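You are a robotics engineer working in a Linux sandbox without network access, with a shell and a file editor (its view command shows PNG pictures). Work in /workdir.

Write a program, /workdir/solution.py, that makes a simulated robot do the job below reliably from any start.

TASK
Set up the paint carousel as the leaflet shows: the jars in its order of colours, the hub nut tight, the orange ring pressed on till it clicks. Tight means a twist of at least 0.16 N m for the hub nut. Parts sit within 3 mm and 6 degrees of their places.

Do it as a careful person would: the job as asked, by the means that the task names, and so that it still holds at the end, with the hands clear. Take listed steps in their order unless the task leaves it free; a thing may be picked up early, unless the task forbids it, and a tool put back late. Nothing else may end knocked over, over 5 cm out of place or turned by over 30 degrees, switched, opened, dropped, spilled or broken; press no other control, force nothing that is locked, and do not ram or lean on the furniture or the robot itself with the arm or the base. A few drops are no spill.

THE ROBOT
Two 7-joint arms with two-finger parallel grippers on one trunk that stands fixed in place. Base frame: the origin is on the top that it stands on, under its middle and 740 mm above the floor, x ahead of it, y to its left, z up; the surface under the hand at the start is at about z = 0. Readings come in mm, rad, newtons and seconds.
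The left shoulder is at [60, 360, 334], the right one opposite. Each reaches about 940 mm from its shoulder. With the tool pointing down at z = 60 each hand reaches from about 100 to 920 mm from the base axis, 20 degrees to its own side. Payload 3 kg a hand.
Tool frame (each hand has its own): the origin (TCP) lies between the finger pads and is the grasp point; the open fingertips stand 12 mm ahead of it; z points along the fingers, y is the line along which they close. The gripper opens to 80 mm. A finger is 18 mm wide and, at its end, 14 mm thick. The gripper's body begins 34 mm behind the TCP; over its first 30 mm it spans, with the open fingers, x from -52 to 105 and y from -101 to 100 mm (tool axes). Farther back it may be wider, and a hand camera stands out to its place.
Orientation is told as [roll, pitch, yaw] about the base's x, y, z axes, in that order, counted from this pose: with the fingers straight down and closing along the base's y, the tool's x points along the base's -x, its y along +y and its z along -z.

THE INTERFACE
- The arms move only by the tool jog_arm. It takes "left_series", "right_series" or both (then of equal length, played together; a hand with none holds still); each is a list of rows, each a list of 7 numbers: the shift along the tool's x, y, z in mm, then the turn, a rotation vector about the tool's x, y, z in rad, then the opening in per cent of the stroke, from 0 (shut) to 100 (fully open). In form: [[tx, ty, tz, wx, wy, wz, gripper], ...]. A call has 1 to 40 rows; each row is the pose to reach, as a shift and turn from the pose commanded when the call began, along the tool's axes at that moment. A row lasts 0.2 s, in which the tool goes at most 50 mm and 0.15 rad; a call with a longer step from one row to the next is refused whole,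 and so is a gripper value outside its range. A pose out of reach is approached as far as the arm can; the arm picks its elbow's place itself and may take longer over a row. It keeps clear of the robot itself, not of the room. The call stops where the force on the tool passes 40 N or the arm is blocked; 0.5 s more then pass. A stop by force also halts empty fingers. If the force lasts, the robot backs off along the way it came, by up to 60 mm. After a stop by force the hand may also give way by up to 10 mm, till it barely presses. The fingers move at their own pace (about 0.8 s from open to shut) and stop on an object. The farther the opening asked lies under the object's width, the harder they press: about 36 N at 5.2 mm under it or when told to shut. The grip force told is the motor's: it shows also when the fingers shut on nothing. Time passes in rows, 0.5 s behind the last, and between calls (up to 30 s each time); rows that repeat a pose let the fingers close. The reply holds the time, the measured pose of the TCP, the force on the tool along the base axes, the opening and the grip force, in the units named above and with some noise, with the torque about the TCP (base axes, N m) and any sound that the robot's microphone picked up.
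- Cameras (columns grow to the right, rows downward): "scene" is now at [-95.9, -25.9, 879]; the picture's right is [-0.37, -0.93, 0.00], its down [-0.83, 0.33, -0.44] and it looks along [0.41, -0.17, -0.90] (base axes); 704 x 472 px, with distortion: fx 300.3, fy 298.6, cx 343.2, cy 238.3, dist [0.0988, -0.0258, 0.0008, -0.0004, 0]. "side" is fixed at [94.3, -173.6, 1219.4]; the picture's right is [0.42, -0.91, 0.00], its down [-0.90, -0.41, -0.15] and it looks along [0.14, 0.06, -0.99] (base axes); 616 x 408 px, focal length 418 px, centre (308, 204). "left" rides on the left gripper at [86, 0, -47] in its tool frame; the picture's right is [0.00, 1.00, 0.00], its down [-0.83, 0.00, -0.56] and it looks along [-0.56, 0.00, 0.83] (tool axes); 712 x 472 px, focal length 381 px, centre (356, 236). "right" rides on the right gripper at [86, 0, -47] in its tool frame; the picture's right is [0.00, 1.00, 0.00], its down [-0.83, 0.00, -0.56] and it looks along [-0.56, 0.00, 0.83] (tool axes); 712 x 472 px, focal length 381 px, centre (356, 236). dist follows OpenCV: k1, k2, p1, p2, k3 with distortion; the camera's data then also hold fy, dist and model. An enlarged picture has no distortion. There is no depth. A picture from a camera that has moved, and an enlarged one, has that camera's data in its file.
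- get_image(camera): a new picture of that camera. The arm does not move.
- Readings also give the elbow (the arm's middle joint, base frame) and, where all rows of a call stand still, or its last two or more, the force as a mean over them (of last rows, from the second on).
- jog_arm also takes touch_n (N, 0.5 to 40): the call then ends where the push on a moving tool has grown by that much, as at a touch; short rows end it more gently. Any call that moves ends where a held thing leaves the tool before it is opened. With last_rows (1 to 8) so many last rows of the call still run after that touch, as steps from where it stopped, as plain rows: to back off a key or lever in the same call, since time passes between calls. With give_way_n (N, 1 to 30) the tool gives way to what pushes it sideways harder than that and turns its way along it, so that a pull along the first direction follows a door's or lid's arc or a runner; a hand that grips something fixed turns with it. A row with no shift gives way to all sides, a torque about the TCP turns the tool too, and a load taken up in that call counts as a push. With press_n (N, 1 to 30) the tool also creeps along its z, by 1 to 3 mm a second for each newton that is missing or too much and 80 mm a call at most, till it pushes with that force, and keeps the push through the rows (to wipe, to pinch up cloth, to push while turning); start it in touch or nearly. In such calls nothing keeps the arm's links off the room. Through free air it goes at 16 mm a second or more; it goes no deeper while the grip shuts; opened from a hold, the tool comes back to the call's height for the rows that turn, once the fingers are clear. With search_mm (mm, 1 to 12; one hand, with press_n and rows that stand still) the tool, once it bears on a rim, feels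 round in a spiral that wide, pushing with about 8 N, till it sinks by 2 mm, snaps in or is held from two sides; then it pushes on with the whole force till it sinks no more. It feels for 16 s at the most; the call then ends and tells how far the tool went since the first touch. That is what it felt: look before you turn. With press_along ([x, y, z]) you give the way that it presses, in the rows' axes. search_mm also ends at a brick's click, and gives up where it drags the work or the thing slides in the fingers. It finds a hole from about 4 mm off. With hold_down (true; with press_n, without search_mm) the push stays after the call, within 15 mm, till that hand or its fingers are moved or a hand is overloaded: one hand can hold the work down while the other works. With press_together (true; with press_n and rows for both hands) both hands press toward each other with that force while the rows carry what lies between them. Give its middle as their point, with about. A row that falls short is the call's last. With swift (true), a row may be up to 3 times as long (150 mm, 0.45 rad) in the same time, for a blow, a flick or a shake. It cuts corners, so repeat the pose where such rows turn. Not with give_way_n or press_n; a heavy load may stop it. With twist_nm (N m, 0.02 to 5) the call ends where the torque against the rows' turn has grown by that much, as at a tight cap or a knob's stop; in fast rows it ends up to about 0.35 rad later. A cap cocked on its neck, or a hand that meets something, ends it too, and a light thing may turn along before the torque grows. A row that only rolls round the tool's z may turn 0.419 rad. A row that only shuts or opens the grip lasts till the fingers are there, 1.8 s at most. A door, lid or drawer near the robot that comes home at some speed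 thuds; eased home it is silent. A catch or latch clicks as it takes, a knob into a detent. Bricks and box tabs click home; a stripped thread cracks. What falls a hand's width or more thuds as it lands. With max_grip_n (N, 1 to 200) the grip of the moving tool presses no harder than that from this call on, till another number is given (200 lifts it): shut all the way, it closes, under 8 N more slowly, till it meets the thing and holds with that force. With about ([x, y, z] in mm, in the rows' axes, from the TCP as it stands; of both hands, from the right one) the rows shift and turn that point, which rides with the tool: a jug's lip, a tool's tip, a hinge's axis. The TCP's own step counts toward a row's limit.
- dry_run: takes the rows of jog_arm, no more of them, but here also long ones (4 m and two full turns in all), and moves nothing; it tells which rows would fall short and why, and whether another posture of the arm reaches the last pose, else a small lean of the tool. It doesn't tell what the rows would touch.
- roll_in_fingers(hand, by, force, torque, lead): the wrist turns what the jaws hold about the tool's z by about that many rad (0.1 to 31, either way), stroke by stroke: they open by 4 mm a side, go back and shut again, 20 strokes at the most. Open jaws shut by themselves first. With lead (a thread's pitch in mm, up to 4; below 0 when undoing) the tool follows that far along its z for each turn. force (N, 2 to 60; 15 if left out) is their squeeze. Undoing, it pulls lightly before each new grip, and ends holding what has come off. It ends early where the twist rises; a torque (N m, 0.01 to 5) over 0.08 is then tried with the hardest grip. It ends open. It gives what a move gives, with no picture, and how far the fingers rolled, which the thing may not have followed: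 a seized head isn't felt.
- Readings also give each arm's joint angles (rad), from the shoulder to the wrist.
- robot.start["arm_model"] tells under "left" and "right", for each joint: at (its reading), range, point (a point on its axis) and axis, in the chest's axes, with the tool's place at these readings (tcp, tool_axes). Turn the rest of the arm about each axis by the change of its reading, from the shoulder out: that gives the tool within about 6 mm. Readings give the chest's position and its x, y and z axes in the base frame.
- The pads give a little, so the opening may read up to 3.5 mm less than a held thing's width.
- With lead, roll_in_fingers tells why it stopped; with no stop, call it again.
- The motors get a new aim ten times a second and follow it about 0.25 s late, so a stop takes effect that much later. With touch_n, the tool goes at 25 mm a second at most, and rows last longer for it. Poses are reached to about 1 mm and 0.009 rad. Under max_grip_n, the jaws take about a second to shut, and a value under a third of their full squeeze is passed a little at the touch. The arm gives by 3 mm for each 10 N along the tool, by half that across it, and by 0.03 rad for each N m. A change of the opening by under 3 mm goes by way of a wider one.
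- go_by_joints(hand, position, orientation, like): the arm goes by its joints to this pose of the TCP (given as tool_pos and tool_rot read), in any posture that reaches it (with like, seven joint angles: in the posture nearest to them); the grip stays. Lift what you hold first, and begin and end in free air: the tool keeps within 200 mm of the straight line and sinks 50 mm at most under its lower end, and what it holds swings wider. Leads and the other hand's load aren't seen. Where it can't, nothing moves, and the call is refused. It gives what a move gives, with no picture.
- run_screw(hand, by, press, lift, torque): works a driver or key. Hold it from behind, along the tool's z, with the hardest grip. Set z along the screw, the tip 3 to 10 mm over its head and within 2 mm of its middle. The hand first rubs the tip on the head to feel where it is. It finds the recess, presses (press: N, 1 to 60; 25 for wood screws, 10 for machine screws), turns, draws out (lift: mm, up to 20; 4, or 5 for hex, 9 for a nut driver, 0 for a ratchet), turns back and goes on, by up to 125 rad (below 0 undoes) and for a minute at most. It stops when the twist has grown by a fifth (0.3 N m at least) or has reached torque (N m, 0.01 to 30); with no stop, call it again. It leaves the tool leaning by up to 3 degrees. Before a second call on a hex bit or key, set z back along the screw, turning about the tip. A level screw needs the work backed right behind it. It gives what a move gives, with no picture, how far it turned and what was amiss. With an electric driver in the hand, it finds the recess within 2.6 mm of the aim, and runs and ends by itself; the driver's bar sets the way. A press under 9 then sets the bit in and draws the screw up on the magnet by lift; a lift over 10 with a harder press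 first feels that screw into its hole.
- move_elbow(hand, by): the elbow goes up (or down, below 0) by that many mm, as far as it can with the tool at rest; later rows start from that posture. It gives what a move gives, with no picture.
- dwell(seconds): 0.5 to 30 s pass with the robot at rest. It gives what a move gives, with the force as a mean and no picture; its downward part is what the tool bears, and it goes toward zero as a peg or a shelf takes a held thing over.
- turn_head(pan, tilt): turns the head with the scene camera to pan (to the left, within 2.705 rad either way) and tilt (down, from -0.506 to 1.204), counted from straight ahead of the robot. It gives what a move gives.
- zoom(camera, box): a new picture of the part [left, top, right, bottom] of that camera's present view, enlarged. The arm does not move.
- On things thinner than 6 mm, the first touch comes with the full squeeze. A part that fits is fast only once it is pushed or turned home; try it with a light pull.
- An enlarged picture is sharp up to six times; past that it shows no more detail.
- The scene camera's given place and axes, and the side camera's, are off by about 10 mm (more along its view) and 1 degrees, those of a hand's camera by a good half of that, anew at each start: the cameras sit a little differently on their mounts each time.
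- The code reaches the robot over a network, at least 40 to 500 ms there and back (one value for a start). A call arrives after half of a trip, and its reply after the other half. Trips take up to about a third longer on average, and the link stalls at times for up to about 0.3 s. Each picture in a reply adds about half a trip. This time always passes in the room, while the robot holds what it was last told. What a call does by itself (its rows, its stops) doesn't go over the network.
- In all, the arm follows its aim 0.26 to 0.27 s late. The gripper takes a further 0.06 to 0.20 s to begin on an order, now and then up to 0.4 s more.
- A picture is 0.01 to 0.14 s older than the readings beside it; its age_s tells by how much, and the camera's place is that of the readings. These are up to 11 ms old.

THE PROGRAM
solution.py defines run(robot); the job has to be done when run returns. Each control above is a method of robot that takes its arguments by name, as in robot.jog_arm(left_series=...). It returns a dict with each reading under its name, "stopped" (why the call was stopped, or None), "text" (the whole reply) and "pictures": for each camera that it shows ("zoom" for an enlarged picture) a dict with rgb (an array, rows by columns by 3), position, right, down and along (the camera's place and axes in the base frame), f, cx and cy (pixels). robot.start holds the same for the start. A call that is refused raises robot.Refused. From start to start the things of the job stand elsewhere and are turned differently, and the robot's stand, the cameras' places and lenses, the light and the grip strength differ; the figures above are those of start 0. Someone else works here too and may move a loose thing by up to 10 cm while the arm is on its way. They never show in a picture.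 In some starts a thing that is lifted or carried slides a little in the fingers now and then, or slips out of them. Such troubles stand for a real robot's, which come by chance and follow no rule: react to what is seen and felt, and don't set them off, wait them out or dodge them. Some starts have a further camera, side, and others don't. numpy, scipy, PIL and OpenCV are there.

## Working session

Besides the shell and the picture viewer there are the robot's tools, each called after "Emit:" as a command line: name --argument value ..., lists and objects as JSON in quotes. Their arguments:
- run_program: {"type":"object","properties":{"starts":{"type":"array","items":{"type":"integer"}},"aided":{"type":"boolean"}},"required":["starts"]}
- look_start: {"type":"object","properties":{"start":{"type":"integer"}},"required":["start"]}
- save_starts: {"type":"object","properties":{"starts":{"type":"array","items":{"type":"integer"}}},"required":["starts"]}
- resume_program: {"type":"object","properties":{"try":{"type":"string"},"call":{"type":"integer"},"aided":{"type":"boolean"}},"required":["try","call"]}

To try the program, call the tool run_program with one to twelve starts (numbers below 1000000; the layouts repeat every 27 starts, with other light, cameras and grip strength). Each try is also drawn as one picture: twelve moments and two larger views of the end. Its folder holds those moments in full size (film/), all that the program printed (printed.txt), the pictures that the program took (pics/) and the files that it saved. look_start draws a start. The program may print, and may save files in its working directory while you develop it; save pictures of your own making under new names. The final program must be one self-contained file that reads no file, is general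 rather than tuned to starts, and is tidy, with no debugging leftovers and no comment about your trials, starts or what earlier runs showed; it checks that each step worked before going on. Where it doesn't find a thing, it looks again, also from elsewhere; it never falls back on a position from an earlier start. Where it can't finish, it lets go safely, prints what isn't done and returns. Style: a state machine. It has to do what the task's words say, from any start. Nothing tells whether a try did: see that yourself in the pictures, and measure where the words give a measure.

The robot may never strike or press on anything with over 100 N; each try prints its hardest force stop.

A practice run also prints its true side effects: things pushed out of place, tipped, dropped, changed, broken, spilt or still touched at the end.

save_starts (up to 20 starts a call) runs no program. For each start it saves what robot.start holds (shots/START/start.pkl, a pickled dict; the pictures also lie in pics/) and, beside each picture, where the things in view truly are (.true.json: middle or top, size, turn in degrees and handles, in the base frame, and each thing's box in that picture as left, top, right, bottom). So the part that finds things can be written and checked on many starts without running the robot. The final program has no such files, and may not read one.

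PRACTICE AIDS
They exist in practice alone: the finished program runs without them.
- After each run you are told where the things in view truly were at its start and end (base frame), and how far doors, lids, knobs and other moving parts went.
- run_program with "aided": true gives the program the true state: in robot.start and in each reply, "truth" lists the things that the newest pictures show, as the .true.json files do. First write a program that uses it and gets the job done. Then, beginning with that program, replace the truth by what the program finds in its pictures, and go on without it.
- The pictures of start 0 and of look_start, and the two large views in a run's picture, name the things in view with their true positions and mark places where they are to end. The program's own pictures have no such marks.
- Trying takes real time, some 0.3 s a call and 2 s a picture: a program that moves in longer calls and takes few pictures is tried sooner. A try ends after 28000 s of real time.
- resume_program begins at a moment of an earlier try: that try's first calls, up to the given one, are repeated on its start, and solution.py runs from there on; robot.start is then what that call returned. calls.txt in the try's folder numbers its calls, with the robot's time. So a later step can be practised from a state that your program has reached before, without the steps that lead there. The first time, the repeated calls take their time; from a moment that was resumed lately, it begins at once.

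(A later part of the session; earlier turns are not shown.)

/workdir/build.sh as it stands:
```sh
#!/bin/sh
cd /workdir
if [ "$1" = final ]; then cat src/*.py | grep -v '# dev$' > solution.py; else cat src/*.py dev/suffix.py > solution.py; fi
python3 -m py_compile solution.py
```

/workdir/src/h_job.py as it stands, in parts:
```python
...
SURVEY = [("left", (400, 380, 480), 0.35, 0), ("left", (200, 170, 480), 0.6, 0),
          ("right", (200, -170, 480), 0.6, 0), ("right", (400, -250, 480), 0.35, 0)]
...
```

```bash
cd /workdir && cat > dev/fl.sh <<'E'
#!/bin/sh
# flow of a run
grep -n -E '^[A-Za-z]' runs/$1/log.txt | grep -v -E ':(APPROACH|GRASP|CARRY|ALIGN|SEAT|RELEASE|VERIFY|CHOOSE|RECOVER|SET_DOWN|WAKE|SURVEY|CALIB|LOCATE|THREAD|TIGHTEN)' | awk -F: '{printf "%s:%s | ", $1,substr($2$3,1,60)}' | sed -E 's/ real [0-9]+//g; s/PLAN /P /g' | cut -c1-${2:-2500}; echo
E
chmod +x dev/fl.sh; for s in 54 56 58 65; do dev/fl.sh 031_start$s; done; sed -n '/^LOCATE/,$p' runs/031_start65/log.txt | cut -c1-420 | grep -v -E ' (jog|go_) |dry' | head -40
```

```text
34:P bearing | 50:DROP bearing 9 14 [ 263.24 -160.3   185.  ] [  0.   0. 185.] | 53:bearing dropped on purpose | 56:SEARCH bearing | 84:P bearing | 93:MAKE_ROOM bearing | 94:P white | 126:P bearing | 135:MAKE_ROOM bearing | 136:P purple | 168:P bearing | 177:MAKE_ROOM bearing | 178:P brown | 210:P bearing | 219:MAKE_ROOM bearing | 220:P scrubber | 252:P bearing | 261:MAKE_ROOM bearing | 262:P blue | 294:P bearing | 303:MAKE_ROOM bearing | 304:P blue | 336:P bearing | 345:MAKE_ROOM bearing | 346:P orange | 378:P bearing | 387:MAKE_ROOM bearing | 388:P orange | 420:P bearing | 429:MAKE_ROOM bearing | 430:P orange | 462:P bearing | 471:MAKE_ROOM bearing | 472:P orange | 504:P bearing | 513:MAKE_ROOM bearing | 514:P orange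 | 546:P bearing | 555:MAKE_ROOM bearing | 556:P orange | 588:P bearing | 597:MAKE_ROOM bearing | 598:P orange | 630:P bearing | 639:MAKE_ROOM bearing | 640:P orange | 672:bearing no arm can take it to its place | 673:FINISH bearing | 676:Not done bearing, turntable, nut, red, orange, yellow, green | 677:END calls 417 dry 109 | 

34:P bearing | 49:DROP bearing 10 14 [341.12 -15.12 185.  ] [  0.   -0.  157.5 | 52:bearing dropped on purpose | 55:SEARCH bearing | 79:P bearing | 112:P sponge | 144:P scrubber | 176:P turntable | 219:DROP turntable 8 26 [ 455.47 -382.22  185.  ] [  90.02 -322. | 222:turntable dropped on purpose | 225:SEARCH turntable | 234:P turntable | 266:P nut | 282:DROP nut 8 13 [393.55  72.6  185.  ] [  7.77  27.6  185.  ] | 285:nut dropped on purpose | 288:SEARCH nut | 314:P nut | 323:MAKE_ROOM nut | 324:P ring | 355:P nut | 364:MAKE_ROOM nut | 365:P brown | 397:P nut | 428:SEARCH nut | 452:P nut | 536:P red | 556:DROP red 9 15 [300.62 108.2  185.  ] [-78.83  59.52 185.  ] | 559:red dropped on purpose | 562:SEARCH red | 584:P red | 621:P orange | 656:P yellow | 691:P green | 719:DROP green 7 16 [247.26  46.09 185.  ] [-76.94  21.91 185.   | 722:green dropped on purpose | 725:SEARCH green | 785:P green | 794:MAKE_ROOM green | 795:P blue | 828:P green | 837:MAKE_ROOM green | 838:P grey | 870:P green | 879:MAKE_ROOM green | 880:green no arm can get at it | 881:FINISH green | 884:Not done green, teal, blue, purple, pink, brown, black, grey | 885:END calls 677 dry 190 | 

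35:P bearing | 50:DROP bearing 8 17 [270.  -40.7 185. ] [-63.7  -92.79 185.  ] | 53:bearing dropped on purpose | 56:SEARCH bearing | 81:P bearing | 90:MAKE_ROOM bearing | 91:P brown | 124:P bearing | 133:MAKE_ROOM bearing | 134:P orange | 169:P bearing | 178:MAKE_ROOM bearing | 179:P nut | 211:P bearing | 220:MAKE_ROOM bearing | 221:P purple | 239:purple the right arm was stopped | 242:SEARCH purple | 270:P bearing | 279:MAKE_ROOM bearing | 280:P purple | 311:P bearing | 320:MAKE_ROOM bearing | 321:P red | 330:red it is no longer where it was | 333:SEARCH red | 355:P bearing | 364:MAKE_ROOM bearing | 365:P red | 397:P bearing | 406:MAKE_ROOM bearing | 407:P brown | 440:P bearing | 449:MAKE_ROOM bearing | 450:bearing no arm can get at it | 451:FINISH bearing | 454:Not done bearing, turntable, nut, red, orange, yellow, green | 455:END calls 298 dry 88 | 

35:SEARCH teal | 131:teal it is not to be seen anywhere | 132:FINISH teal | 134:Not done bearing, turntable, nut, red, orange, yellow, green | 135:END calls 73 dry 22 | 

LOCATE None real 52
   parts {'bearing': [198.0, -20.0], 'nut': [489.0, 159.0], 'red': [284.0, 318.0], 'orange': [594.0, 356.0], 'yellow': [206.0, 134.0], 'green': [460.0, 384.0], 'blue': [489.0, 241.0], 'purple': [416.0, 662.0], 'pink': [528.0, 309.0], 'brown': [389.0, 355.0], 'black': [252.0, 531.0], 'grey': [194.0, 259.0], 'white': [578.0, 661.0], 'sponge': [279.0, 449.0], 'cup': [477.0, 9.0], 'scrubber': [343.0, 535.0], 'ring': [503
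CHOOSE None real 82
SEARCH teal real 82
    pic 10 left ('TRUE', [94.0, 490.0, 21.0], 156.0, 0, 'in tool', [53.8, 115.0, 413.8])
   parts {'green': [459.0, 384.0], 'purple': [416.0, 662.0], 'brown': [388.0, 355.0], 'black': [252.0, 530.0], 'white': [578.0, 661.0], 'sponge': [279.0, 450.0], 'scrubber': [343.0, 533.0], 'ring': [503.0, 596.0]}
   spot [ 85.   489.93  12.  ]
   examine [(3.14, 0.0, -0.27, 0.35), (0.0, 0.0, 0.0, 0.35), (1.57, 0.0, -1.29, 0.56), (1.57, 0.0, -2.84, 0.23), (1.57, 0.0, -2.69, 0.43), (2.58, -0.0, -2.71, 0.52), (0.51, 0.0, 0.5, 0.53), (0.07, -0.0, 0.47, 0.47), (2.52, 0.0, -2.32, 0.29), (0.58, 0.0, 0.77, 0.35)]
   best [ 92.12 485.34  17.55] [ 0.28 -0.96  0.  ] q 0.56 share 0.56
   spot [106.   888.93  12.  ]
   examine [(1.57, 0.0, -2.15, 0.25), (1.57, 0.0, -0.82, 0.22), (1.57, 0.0, 0.75, 0.17), (1.57, 0.0, -2.4, 0.17), (3.14, 0.0, 0.02, 0.18)]
   best [ 93.55 872.88  17.55] [-0.55 -0.84  0.  ] q 0.25 share 0.37
   spot [196.   888.93  12.  ]
   examine [(1.57, 0.0, 1.36, 0.1), (0.0, 0.0, 0.0, 0.06), (1.57, 0.0, 2.96, 0.15), (3.14, 0.0, -0.0, 0.1), (1.57, 0.0, -1.56, 0.19)]
   best [213.35 869.33  17.55] [ 0.01 -1.    0.  ] q 0.19 share 0.31
   spot [289.   849.93  12.  ]
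   examine [(1.57, 0.0, -0.43, 0.41), (1.57, 0.0, -0.01, 0.53), (1.57, 0.0, 3.08, 0.27), (1.57, 0.0, 2.92, 0.34), (3.14, 0.0, -0.0, 0.25)]
   best [302.27 839.56  17.55] [ 1.   -0.01  0.  ] q 0.53 share 0.00
    pic 11 left
   parts {'bearing': [198.0, -20.0], 'nut': [488.0, 159.0], 'red': [283.0, 318.0], 'orange': [595.0, 355.0], 'yellow': [206.0, 134.0], 'blue': [488.0, 240.0], 'pink': [528.0, 309.0], 'brown': [388.0, 355.0], 'grey': [193.0, 259.0], 'cup': [476.0, 9.0]}
   spot [694.81  -1.72  12.  ]
   examine [(0.0, 0.0, 0.0, 0.0), (1.57, 0.0, 0.0, 0.0), (1.57, 0.0, 0.26, 0.0), (1.57, 0.0, 0.52, 0.0), (1.57, 0.0, 0.79, 0.0), (0.0, 0.0, 0.0, -0.1), (0.52, 0.0, 0.0, -0.1), (0.52, 0.0, 0.26, -0.1), (0.52, 0.0, 0.52, -0.1), (0.52, 0.0, 0.79, -0.1)]
   best [676.81 -19.72  21.  ] [0. 0. 1.] q 0.00 share 0.00
   spot [292.81 -31.72  12.  ]
   examine [(1.57, 0.0, -2.86, 0.0), (1.57, 0.0, -2.99, 0.0), (1.57, 0.0, 0.11, 0.0), (0.0, 0.0, 0.0, 0.19), (3.14, 0.0, 0.0, 0.0), (2.18, -0.1, 1.35, -0.08), (1.89, -0.0, 0.78, 0.06), (1.94, -0.0, 1.01, 0.3), (0.43, 0.1, -1.4, 0.06), (1.17, 0.0, -2.11, 0.1)]
   best [301.35 -30.35  -7.36] [ 0.5   0.79 -0.36] q 0.30 share 0.00
   spot [760.81   4.28  12.  ]
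   examine [(0.0, 0.0, 0.0, 0.0), (1.57, 0.0, 0.0, 0.0), (1.57, 0.0, 0.26, 0.0), (1.57, 0.0, 0.52, 0.0), (1.57, 0.0, 0.79, 0.0), (0.0, 0.0, 0.0, -0.1), (0.52, 0.0, 0.0, -0.1), (0.52, 0.0, 0.26, -0.1), (0.52, 0.0, 0.52, -0.1), (0.52, 0.0, 0.79, -0.1)]
   best [742.81 -13.72  21.  ] [0. 0. 1.] q 0.00 share 0.08
   spot [229.81 -34.72  12.  ]
   examine [(1.57, 0.0, -0.07, 0.15), (1.57, 0.0, -2.56, 0.28), (1.57, 0.0, 1.59, 0.3), (0.0, 0.0, 0.0, 0.21), (1.57, 0.0, -0.09, 0.22), (0.83, 0.1, 1.68, 0.26), (0.92, 0.1, 1.42, 0.17), (1.09, -0.0, 1.36, 0.22), (2.12, 0.0, 1.6, 0.06), (0.49, 0.1, 1.65, 0.2)]
   best [211.28 -27.83  17.55] [-0.02  1.    0.  ] q 0.30 share 0.01
    pic 12 right
   parts {'bearing': [198.0, -19.0], 'cup': [476.0, 10.0]}
   spot [681.51 -19.22  12.  ]
   examine [(0.0, 0.0, 0.0, 0.0), (1.57, 0.0, 0.0, 0.0), (1.57, 0.0, 0.26, 0.0), (1.57, 0.0, 0.52, 0.0), (1.57, 0.0, 0.79, 0.0), (0.0, 0.0, 0.0, -0.1), (0.52, 0.0, 0.0, -0.1), (0.52, 0.0, 0.26, -0.1), (0.52, 0.0, 0.52, -0.1), (0.52, 0.0, 0.79, -0.1)]
   best [663.51 -37.22  21.  ] [0. 0. 1.] q 0.00 share 0.00
   spot [246.51  13.78  12.  ]
   examine [(1.57, 0.0, 0.34, 0.13), (1.57, 0.0, 0.13, 0.33), (1.57, 0.0, 0.52, 0.0), (1.57, 0.0, 0.99, 0.18), (1.57, 0.0, -2.04, 0.2), (2.16, 0.1, -1.32, 0.46), (1.04, -0.0, 1.58, -0.1), (1.57, -0.0, 0.79, -0.07), (0.4, 0.0, 0.97, 0.25), (0.32, 0.3, 0.25, 0.29)]
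   best [259.52  28.5   20.38] [ 0.2  -0.8  -0.56] q 0.46 share 0.01
```

```bash
cd /workdir && ./build.sh && wc -l src/*.py
```

```text
   15 src/a_head.py
  253 src/b_geom.py
   85 src/c_kit.py
  202 src/d_vision.py
  390 src/e_find.py
  190 src/f_arm.py
  306 src/g_room.py
  584 src/h_job.py
 2025 total
```

```bash
cd /workdir && cat src/h_job.py | head -520
```

```text
# ---------------------------------------------------------------- the job

# Where the cameras look over the table from: side, the camera's place, the tool's pitch and yaw.
SURVEY = [("left", (400, 380, 480), 0.35, 0), ("left", (200, 170, 480), 0.6, 0),
          ("right", (200, -170, 480), 0.6, 0), ("right", (400, -250, 480), 0.35, 0)]
CORNERS = [("left", (330, 600, 420), 0.6, 0.9), ("left", (480, 200, 420), 0.5, -1.5),
           ("right", (480, -200, 420), 0.5, 1.5), ("right", (330, -600, 420), 0.6, -0.9)]
PATIENCE = 14  # troubles with one part before the job is given up
MOST_STEPS = 900


class GiveUp(Exception):
    """The job cannot be finished."""


class Job:
    """The state machine: each state is a method that returns the next one."""

    def __init__(self, robot):
        self.arms = [Arm(robot, side) for side in ("left", "right")]
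        self.arm, self.room, self.views = None, Room(), []
        self.name, self.grip, self.aside, self.move = None, None, False, None
        self.held, self.held_as_seen, self.goal = None, None, None
        self.fastened = set()  # parts that were felt to get tight or heard to click
        self.troubles, self.asides, self.hemmed_in, self.centrings = Counter(), Counter(), [], 0

    def run(self):
        state = self.wake
        for _ in range(MOST_STEPS):
            try:
                state = state()
            except Trouble as trouble:
                print(f"{self.name or 'setting out'}: {trouble}")
                self.troubles[self.name] += 1
                state = self.recover if self.troubles[self.name] <= PATIENCE else None
            except GiveUp as reason:
                print(reason)
                state = None
            if not state:
                break
        self.finish()

    # -- moving about and looking

    def use(self, arm):
        """Makes this the arm at work; the other one goes to its rest."""
        if self.arm not in (None, arm):
            self.park()
        self.arm = arm

    def park(self):
        arm = self.arm
        if offset(arm.pose, arm.rest)[0] < 20 or self.travel(arm.rest):
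            return
        for shift in (120 * UP, 120 * LEVEL[0], 120 * unit(arm.rest.p - arm.pose.p)):
            if self.travel(arm.pose.shifted(shift)) and self.travel(arm.rest):
                return
        raise Trouble(f"the {arm.side} arm has no way to its rest")

    def rise(self):
        """Takes the hand up to the travel height by the clearest way that the arm can go."""
        arm, bodies = self.arm, self.room.bodies(but=[self.name])
        if arm.pose.p[2] > TRAVEL_HEIGHT - 10:
            return
        backs = (-arm.pose.R[:, 2], UP) if arm.pose.p[2] < HOVER else (0 * UP,)
        ways = [[hover, top] for back in backs for top, hover, _ in ladders(arm, arm.pose, back)]
        gaps = [clearance(way, hand_points(arm.aim), bodies, 8.0) for way in ways]
        for gap, way in sorted(zip(gaps, ways), key=lambda option: -option[0]):
            if arm.can_follow(way):
                return arm.go(way) if gap > 3 else arm.go(way, touch_n=8)

    def travel(self, pose):
        """Takes the empty hand to a pose at the travel height or over it, if there is a way.
        The arm itself keeps clear of the robot."""
        self.rise()
        arm, things = self.arm, self.room.things()
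        points = hand_points(arm.aim)
        here, there = clearance([arm.pose], points, things), clearance([pose], points, things)
        for stops in routes(arm, arm.pose, pose):
            path = arm.swing([arm.pose] + stops)
            if there > 5 and clearance([arm.pose] + path, points, things) >= min(here, there, 12) - 3:
                if all(arm.jump(stop) for stop in stops):
                    return True
                path = arm.swing([arm.pose] + stops)
                if arm.can_follow(path):
                    arm.go(path)
                    return True
        return False

    def look_from(self, pose):
        if not (self.arm.can_reach(pose) and self.travel(pose)):
            return []
        if self.arm.aim < Arm.STROKE:
            self.arm.open(Arm.STROKE)
        return [self.arm.look()]

    def look_round(self, stations):
        views = []
        for side, place, pitch, yaw in stations:
            self.use(next(arm for arm in self.arms if arm.side == side))
            views += self.look_from(camera_pose(np.array(place), 0, yaw, pitch))
        return views

    def look_at(self, point, distance, count, pitch=0.35, span=None):
        """Pictures of a point from different sides; with `span`, enlarged ones."""
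        poses, views = [camera_pose(point, distance, yaw, pitch) for yaw in np.arange(12) * np.pi / 6], []
        for arm in sorted(self.arms, key=lambda arm: reach_cost(arm, point) + (arm is not self.arm)):
            for _, pose in rated(arm, poses, hand_points(Arm.STROKE), self.room.bodies()):
                if len(views) < count and all(offset(pose, view.tool)[1] > 1.3 for view in views):
                    self.use(arm)
                    views += [arm.enlarge(view, point, span) if span else view for view in self.look_from(pose)]
        return views

    def close_views(self, point):
        return self.look_at(point, 255, 3, pitch=0.0, span=SHAPES[self.name].radius + 36)

    def ever_wider_looks(self, point):
        if point is not None:
            yield self.look_at(point, 330, 2)
            yield self.look_round(SURVEY)
        for station in CORNERS:
            yield self.look_round([station])
        if point is None:
            yield self.look_round(SURVEY)

    def near(self, point, but=()):
        return [body for body in self.room.bodies(but) if body.distance(point) < 200]

    def identify(self, views):
        """Brings the loose parts' poses up to date with what these views show."""
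        room = self.room
        if "turntable" not in room.parts:
            pose = find_turntable(views, room.fixed())
            room.parts.update({"turntable": pose} if pose else {})
        loose = [name for name in room.waiting()
                 if name != "turntable" and (name not in room.parts or room.parts[name].lean < UPRIGHT)]
        known = room.bodies(but=loose)
        names = [name for name in loose if name not in room.parts
                 or tone_at(views, room.parts[name].world(face_points(name)), known) is not None]
        if names:
            room.parts.update(named(sightings(views, names, known), names, room.parts))
        print("   parts", {n: p.p[:2].round().tolist() for n, p in room.parts.items() if n in names})  # dev

    def look_closely(self, spot):
        """The part's pose from enlarged pictures of that spot, whichever way up it is; or None."""
        views = self.close_views(spot)
        return examine(views, self.name, spot, self.near(spot, but=[self.name])) if views else None

    def spots_of_part(self, views):
        """Where these views show something like the part, the likeliest first."""
        room, name = self.room, self.name
        if name in room.parts:
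            yield room.body(name).middle
        others = ROBOT + room.cards + [room.body(other) for other in room.parts if other not in (name, "turntable")]
        for spot in coloured_spots(views, name, others):
            print("   spot", spot)  # dev
            pose = examine(views, name, spot, self.near(spot, but=[name]))
            if pose:
                yield Body(SHAPES[name], pose).middle

    def find_small_part(self, views):
        self.identify(views)
        closer = map(self.look_closely, self.spots_of_part(views))
        return next(filter(None, closer), self.room.parts.get(self.name))

    def recognise(self, views, name, pose):
        """The pose of a part that should be at `pose`, or None if the views don't show it there."""
        blockers = self.near(pose.p, but=[name])
        fit = fit_pose(views, SHAPES[name], pose, level_freedoms(name, pose), (6, 4, 2, 1.5), blockers)
        has_face = name != "turntable" and pose.lean < UPRIGHT
        tone = tone_at(views, fit.pose.world(face_points(name)), blockers) if has_face else None
        print("   recognise", name, fit.pose.p, fit.pose.p - pose.p, "%.3f q %.2f n %d" % (offset(fit.pose, pose)[1], *fit[1:]), tone, tone is not None and tone_gap(tone, name))  # dev
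        return fit.pose if fit.quality > 0.35 and (tone is None or tone_gap(tone, name) < 5) else None

    def is_in_place(self, views, name):
        place = self.room.place_of(name)
        seen = self.recognise(views, name, place)
        return bool(seen) and offset(seen, place)[0] < (3.5 if name in JARS else 2.8)

    def has_got_into_place(self, views):
        middle = Body(SHAPES[self.name], self.room.place_of(self.name)).middle
        return self.is_in_place(views, self.name) and self.is_in_place(self.close_views(middle), self.name)

    def is_on_its_place(self):
        """Whether the part stands in its place or just over it, mounted or not."""
        pose, place = self.room.parts[self.name], self.room.place_of(self.name)
        return norm((pose.p - place.p)[:2]) < 5 and abs(pose.p[2] - place.p[2]) < 14 and pose.lean < 2 * UPRIGHT

    def check_carousel(self, views, blockers=()):
        """Measures how the mounted turntable is turned; it has some play on its shaft."""
        room = self.room
        blockers = [*blockers, *(room.body(name) for name in room.mounted & {"nut"})]
        fit = fit_pose(views, room.carousel(), room.parts["turntable"], SLIDE_AND_SPIN, (8, 5, 3, 2, 1.5), blockers)
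        print("   carousel %.2f deg q %.2f n %d" % (np.degrees(wrap(fit.pose.yaw - self.room.place_of("turntable").yaw)), *fit[1:]))  # dev
        place = room.place_of("turntable")
        if fit.quality < 0.25 or offset(fit.pose, place)[0] > 3:
            raise Trouble("the turntable is not seen in its place")
        room.turn_carousel(Pose((fit.pose.p + place.p) / 2, fit.pose.R))

    def fit_in_fingers(self, view, pose, freedoms=None, reaches=(5, 3, 2, 1, 1)):
        """Fits the held part; the pads leave it free to shift along them and to turn between them."""
        freedoms = freedoms or ((0, 2, 4, 5) if self.name == "turntable" else (0, 2, 4))
        return fit_pose([view], SHAPES[self.name], pose, freedoms, reaches, about=view.tool)

    def slide_in_fingers(self, view):
        """How the part has moved in the tool's frame since it was last seen there; None if it has not."""
        before = view.tool * self.held_as_seen
        stayed = self.fit_in_fingers(view, before, (2,), (1,))
        starts = [before.shifted(-drop * UP) for drop in (0, 7)]
        sunk = [self.fit_in_fingers(view, start, (2,)) for start in starts]
        tipped = [self.fit_in_fingers(view, start) for start in starts]
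        print("   slid", *["%.2f" % f.quality for f in [stayed, *sunk, *tipped]])  # dev
        options = [(stayed.quality + 0.22, stayed), *((fit.quality + 0.08, fit) for fit in sunk),
                   *((fit.quality, fit) for fit in tipped)]
        best = max(options, key=lambda option: option[0])[1]
        if best.quality < 0.25 or not self.is_holding():
            raise Trouble("it is not seen between the fingers")
        if best is not stayed: print("   SLIDE", view.tool.local(best.pose.p) - self.held_as_seen.p, offset(best.pose, before)[1])  # dev
        return None if best is stayed else view.tool.inverse() * best.pose * self.held_as_seen.inverse()

    def is_holding(self):
        return self.held is not None and self.arm.aim == 0 and -4.5 < self.arm.opening - self.grip.width < 3

    def is_over_goal(self):
        return self.goal is not None and norm((self.arm.pose.p - self.put().p)[:2]) < 20

    def is_stuck(self):
        """Tries to draw the held part up from its goal."""
        return self.is_over_goal() and self.arm.follow([self.put().shifted(HOVER * UP)], touch_n=12)

    def put(self):
        return self.goal * self.held.inverse()

    # -- states: getting to know the table

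    def wake(self):
        for arm in self.arms:
            arm.go([arm.pose.at_height(arm.rest.p[2])])
        for arm in sorted(self.arms, key=lambda arm: -arm.sign * arm.pose.p[1]):
            self.use(arm)
        return self.survey

    def survey(self):
        self.views = self.look_round(SURVEY)
        self.room.base = find_base(self.views) or find_base(self.views + self.look_round(CORNERS))
        if not self.room.base:
            raise Trouble("the carousel's base is not seen")
        self.room.cards = find_cards(self.views, self.room.fixed())
        return self.calibrate

    def calibrate(self):
        """Learns how each camera sits on its hand, and where exactly the base is."""
        fits = []
        for arm in sorted(self.arms, key=lambda arm: arm is not self.arm):
            self.use(arm)
            radius, azimuth = arm.polar(self.room.base * Pose([0, -55, 0]))[:2]
            views = [view for view in self.views if view.lens is arm.lens]
            for wrist, z in ((1.4, 220), (-0.2, 185), (-1.8, 220)):
                views += self.look_from(arm.from_polar([max(radius, 350), azimuth, z, 0, 0.25, arm.sign * wrist]))
            fits.append(fit_mount(views, arm.lens, self.room.base, ROBOT))
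            print("  ", arm.side, len(views), fits[-1].pose.p, fits[-1].pose.yaw, fits[-1][1:], arm.lens.mount.p, 1000 * rotvec_of(arm.lens.mount.R))  # dev
        a, b = (fit.pose for fit in fits)
        if min(fit.quality for fit in fits) < 0.4 or offset(a, b)[0] > 3:
            raise Trouble("the two cameras disagree about the base")
        self.room.base = Pose((a.p + b.p) / 2, spun(a.yaw + wrap(b.yaw - a.yaw) / 2))
        return self.locate

    def locate(self):
        self.room.cards = []
        self.room.cards = find_cards(self.views, self.room.fixed())
        self.identify(self.views)
        return self.choose

    def search(self):
        """Looks for a part that is not where it was thought to be: near by, then everywhere."""
        room, name = self.room, self.name
        last = room.body(name).middle if name in room.parts else None
        room.parts.pop(name, None)
        for views in filter(None, self.ever_wider_looks(last)):
            if name == room.waiting()[0] and self.has_got_into_place(views):
                room.parts[name] = room.place_of(name)
                if name in self.fastened or name not in FASTENERS:
                    room.mounted.add(name)
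                return self.choose
            pose = find_fallen_turntable(views) if name == "turntable" else self.find_small_part(views)
            if pose:
                room.parts[name] = pose
                return self.choose
        raise GiveUp(f"{name}: it is not to be seen anywhere")

    # -- states: moving one part

    def choose(self):
        """The next step of the leaflet; what the turntable would cover is set aside before that one."""
        room = self.room
        waiting = room.waiting()
        if not waiting:
            return self.inspect
        unseen = [name for name in waiting if name not in room.parts]
        if unseen:
            self.name = unseen[0]
            return self.search
        covered = (name for name in waiting[1:] if waiting[0] == "turntable" and room.will_be_covered(name, self.arms))
        self.name = next(covered, waiting[0])
        self.aside, self.hemmed_in = False, []
        is_ready = room.parts[self.name].lean < UPRIGHT or self.name == "turntable" or self.is_on_its_place()
        return self.plan if self.name == waiting[0] and is_ready else self.set_aside

    def planner(self, arm):
        spots = self.room.free_spots(self.name, arm, self.arms, self.views) if self.aside else None
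        return Planner(arm, self.room, self.name, spots)

    def plan(self):
        """Finds an arm and a grasp. A part that cannot go straight to its place is set aside first."""
        pose, planners = self.room.parts[self.name], [self.planner(arm) for arm in self.arms]
        self.grip = grip_of(self.name, pose)
        for tilt in TILTS[::-1] if pose.lean > 1 else TILTS if self.aside or self.name == "turntable" else TILTS[:1]:
            offers = [(planner, picks) for planner in planners if (picks := planner.picks(tilt))]
            print("   offers", tilt, "aside" * self.aside, [(p.arm.side, len(k), round(k[0][0], 1)) for p, k in offers])  # dev
            for planner, picks in sorted(offers, key=lambda offer: offer[1][0][0] + (offer[0].arm is not self.arm)):
                self.use(planner.arm)
                self.move = planner.search(picks, self.travel)
                if self.move:
                    return self.approach
        if self.name in self.room.mounted:
            raise GiveUp(f"{self.name}: no arm can turn it to the middle of its play")
        return self.make_room if self.aside or self.room.is_crowded(self.name) else self.set_aside

    def set_aside(self):
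        self.aside = True
        self.asides[self.name] += 1
        if self.asides[self.name] > PATIENCE:
            raise GiveUp(f"{self.name}: no arm can take it to its place")
        return self.plan

    def make_room(self):
        """Turns to the neighbour that keeps the hand from the part, or from its place."""
        room = self.room
        self.hemmed_in.append(self.name)
        crowded = room.parts[self.name] if self.aside else room.place_of(self.name)
        neighbour = room.nearest_loose(crowded.p, but=self.hemmed_in)
        if not neighbour:
            raise GiveUp(f"{self.hemmed_in[0]}: no arm can get at it")
        self.name = neighbour
        return self.set_aside

    def approach(self):
        """Comes down to over the part and looks whether it is still there."""
        _, hover, _ = self.move.ladder
        self.arm.aim = self.grip.wide
        self.arm.go([hover])
        believed = self.room.parts[self.name]
        seen = self.recognise([self.arm.look()], self.name, believed)
        if not seen:
            raise Trouble("it is no longer where it was")
        self.room.parts[self.name] = seen
        if offset(seen, believed)[0] > 6:
            return self.plan
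        self.move.ladder[2] = seen * believed.inverse() * self.move.ladder[2]
        return self.grasp

    def grasp(self):
        arm, pick, self.goal = self.arm, self.move.ladder[2], None
        if arm.lower(pick, -pick.R[:, 2]) > 2.5:
            raise Trouble("the fingers met something on their way down")
        arm.shut(self.grip.force)
        self.held = held_in(arm.pose, self.room.parts[self.name])
        if not self.is_holding():
            raise Trouble("the fingers did not close on it")
        if not self.aside and self.is_on_its_place():
            self.goal, self.held_as_seen = Pose(self.move.goal.p, spun((arm.pose * self.held).yaw)), None
            return self.centre if self.name in self.room.mounted else self.mounting()
        view = arm.look()
        fit = self.fit_in_fingers(view, view.tool * self.held, reaches=(3, 2, 1, 1))
        print("   held", self.held.p, "seen", view.tool.local(fit.pose.p), fit[1:])  # dev
        if fit.quality < 0.25:
            raise Trouble("it is not seen between the fingers")
        self.held_as_seen, self.goal = view.tool.inverse() * fit.pose, self.move.goal
        return self.carry

    def carry(self):
        top, hover, _ = self.move.ladder
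        self.arm.go([hover], step=20.0)
        self.arm.go([top] + self.move.route, step=30.0)
        return self.align

    def align(self):
        """Over the goal: looks how the part lies in the fingers and, for a jar, where its socket is."""
        view = self.arm.look()
        slide, put = self.slide_in_fingers(view), self.put()
        if slide:
            self.held, self.held_as_seen = slide * self.held, slide * self.held_as_seen
        if self.aside:
            if slide:
                part = Body(SHAPES[self.name], put * self.held)
                self.goal = resting(part.shape, part.middle, part.pose.R)
            return self.set_down
        if self.name in JARS:
            self.check_carousel([view], [Body(JAR, view.tool * self.held)])
            self.goal = Pose(self.room.place_of(self.name).p, self.goal.R)
        return self.mounting()

    def mounting(self):
        return {"nut": self.thread, "ring": self.snap_on}.get(self.name, self.seat)

    def set_down(self):
        if self.arm.lower(self.put().shifted(-1.5 * UP)) > 8:
            self.room.shunned.append(self.goal.at_height(0).p)
            raise Trouble("it met something on its way down to the table")
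        return self.release

    def seat(self):
        """Lowers the part into its place; if it binds, pushes, and then feels round for the way in."""
        arm, put = self.arm, self.put()
        arm.lower(put)
        for force, options in ((8, {}), (10, {"search_mm": 5})):
            if arm.pose.p[2] - put.p[2] > 1.5 and self.name not in DROPS:
                arm.press(force, **options)
        print("   seat", arm.pose.p - put.p)  # dev
        if arm.pose.p[2] - put.p[2] > 3.5:
            raise Trouble("it does not go into its place")
        return self.release

    def regrip(self, force):
        """Lets go of the nut, turns the wrist back and takes hold again."""
        arm = self.arm
        arm.open(self.grip.loose)
        arm.twist(min(arm.free_turn - 5.0, 0), step=0.4)
        arm.go([Pose([*self.goal.p[:2], arm.pose.p[2]], tool_axes(0, 0, tool_angles(arm.pose.R)[2]))])
        arm.shut(force)
        if not self.is_holding():
            raise Trouble("the fingers did not close on it")

    def thread(self):
        """Sets the nut on the stud and runs it down until it bears."""
        arm = self.arm
        if arm.lower(self.put().shifted(4 * UP)) > 6:
            arm.press(8, search_mm=3)
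        if arm.pose.p[2] - self.put().p[2] > 11:
            raise Trouble("it does not meet the stud as it should")
        arm.twist(min(1.5, arm.free_turn - 0.2), step=0.15, press_n=3)
        for _ in range(12):
            if arm.twist(min(4.6, arm.free_turn - 0.2), THREAD_PITCH, twist_nm=0.1):
                return self.tighten
            self.regrip(self.grip.force)
        raise Trouble("it does not come to bear")

    def tighten(self):
        arm = self.arm
        arm.shut(200)
        for _ in range(30):
            if arm.free_turn < 0.3:
                self.regrip(200)
            arm.twist(0.06)
            if arm.read("moment")[2] >= TIGHT:
                self.fastened.add("nut")
                return self.release
        raise Trouble("it does not get tight")

    def snap_on(self):
        """Presses the ring onto the cup until it clicks; from on top if the grip is not enough."""
        arm, put = self.arm, self.put()
        arm.sounds.clear()
        if arm.lower(put) > 6:
            arm.press(8, search_mm=3)
        if arm.pose.p[2] - put.p[2] > 6:
            raise Trouble("it does not sit on the cup's rim")
        for force in (15, 20):
            if not arm.sounds:
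                arm.press(force)
        if not arm.sounds:
            arm.open(self.grip.loose)
            arm.go([put.shifted(25 * UP)])
            arm.open(34)
            arm.lower(put.shifted(8 * UP))
            arm.press(30)
            arm.go([put.shifted(25 * UP)])
        if not arm.sounds:
            raise Trouble("it does not click")
        self.fastened.add("ring")
        return self.release

    def release(self):
        arm, room = self.arm, self.room
        was_upright = room.parts[self.name].lean < UPRIGHT
        arm.open(self.grip.loose)
        room.parts[self.name], self.held = self.goal if self.aside else room.place_of(self.name), None
        arm.go([arm.pose.shifted(HOVER * UP)], step=15.0)
        if self.aside:
            return self.verify_aside if was_upright else self.search
        return self.verify

    def verify_aside(self):
        seen = self.recognise([self.arm.look()], self.name, self.room.parts[self.name])
        if not seen:
            raise Trouble("it is not seen where it was set down")
        self.room.parts[self.name] = seen
        return self.choose

    def verify(self):
        room, name, views = self.room, self.name, [self.arm.look()]
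        if name in (*JARS, "turntable"):
            self.check_carousel(views, [room.body(name)] if name in JARS else [])
        if name != "turntable":
            room.parts[name] = room.place_of(name)
            if not self.is_in_place(views, name):
                raise Trouble("it is not seen in its place")
        if name in FASTENERS and name not in self.fastened:
            raise Trouble("it is in its place, but not fast")
        room.mounted.add(name)
        return self.choose

    # -- states: after a trouble, and at the end

    def recover(self):
        arm, room = self.arm, self.room
        if not room.parts:
            return self.survey
        if self.is_holding():
```

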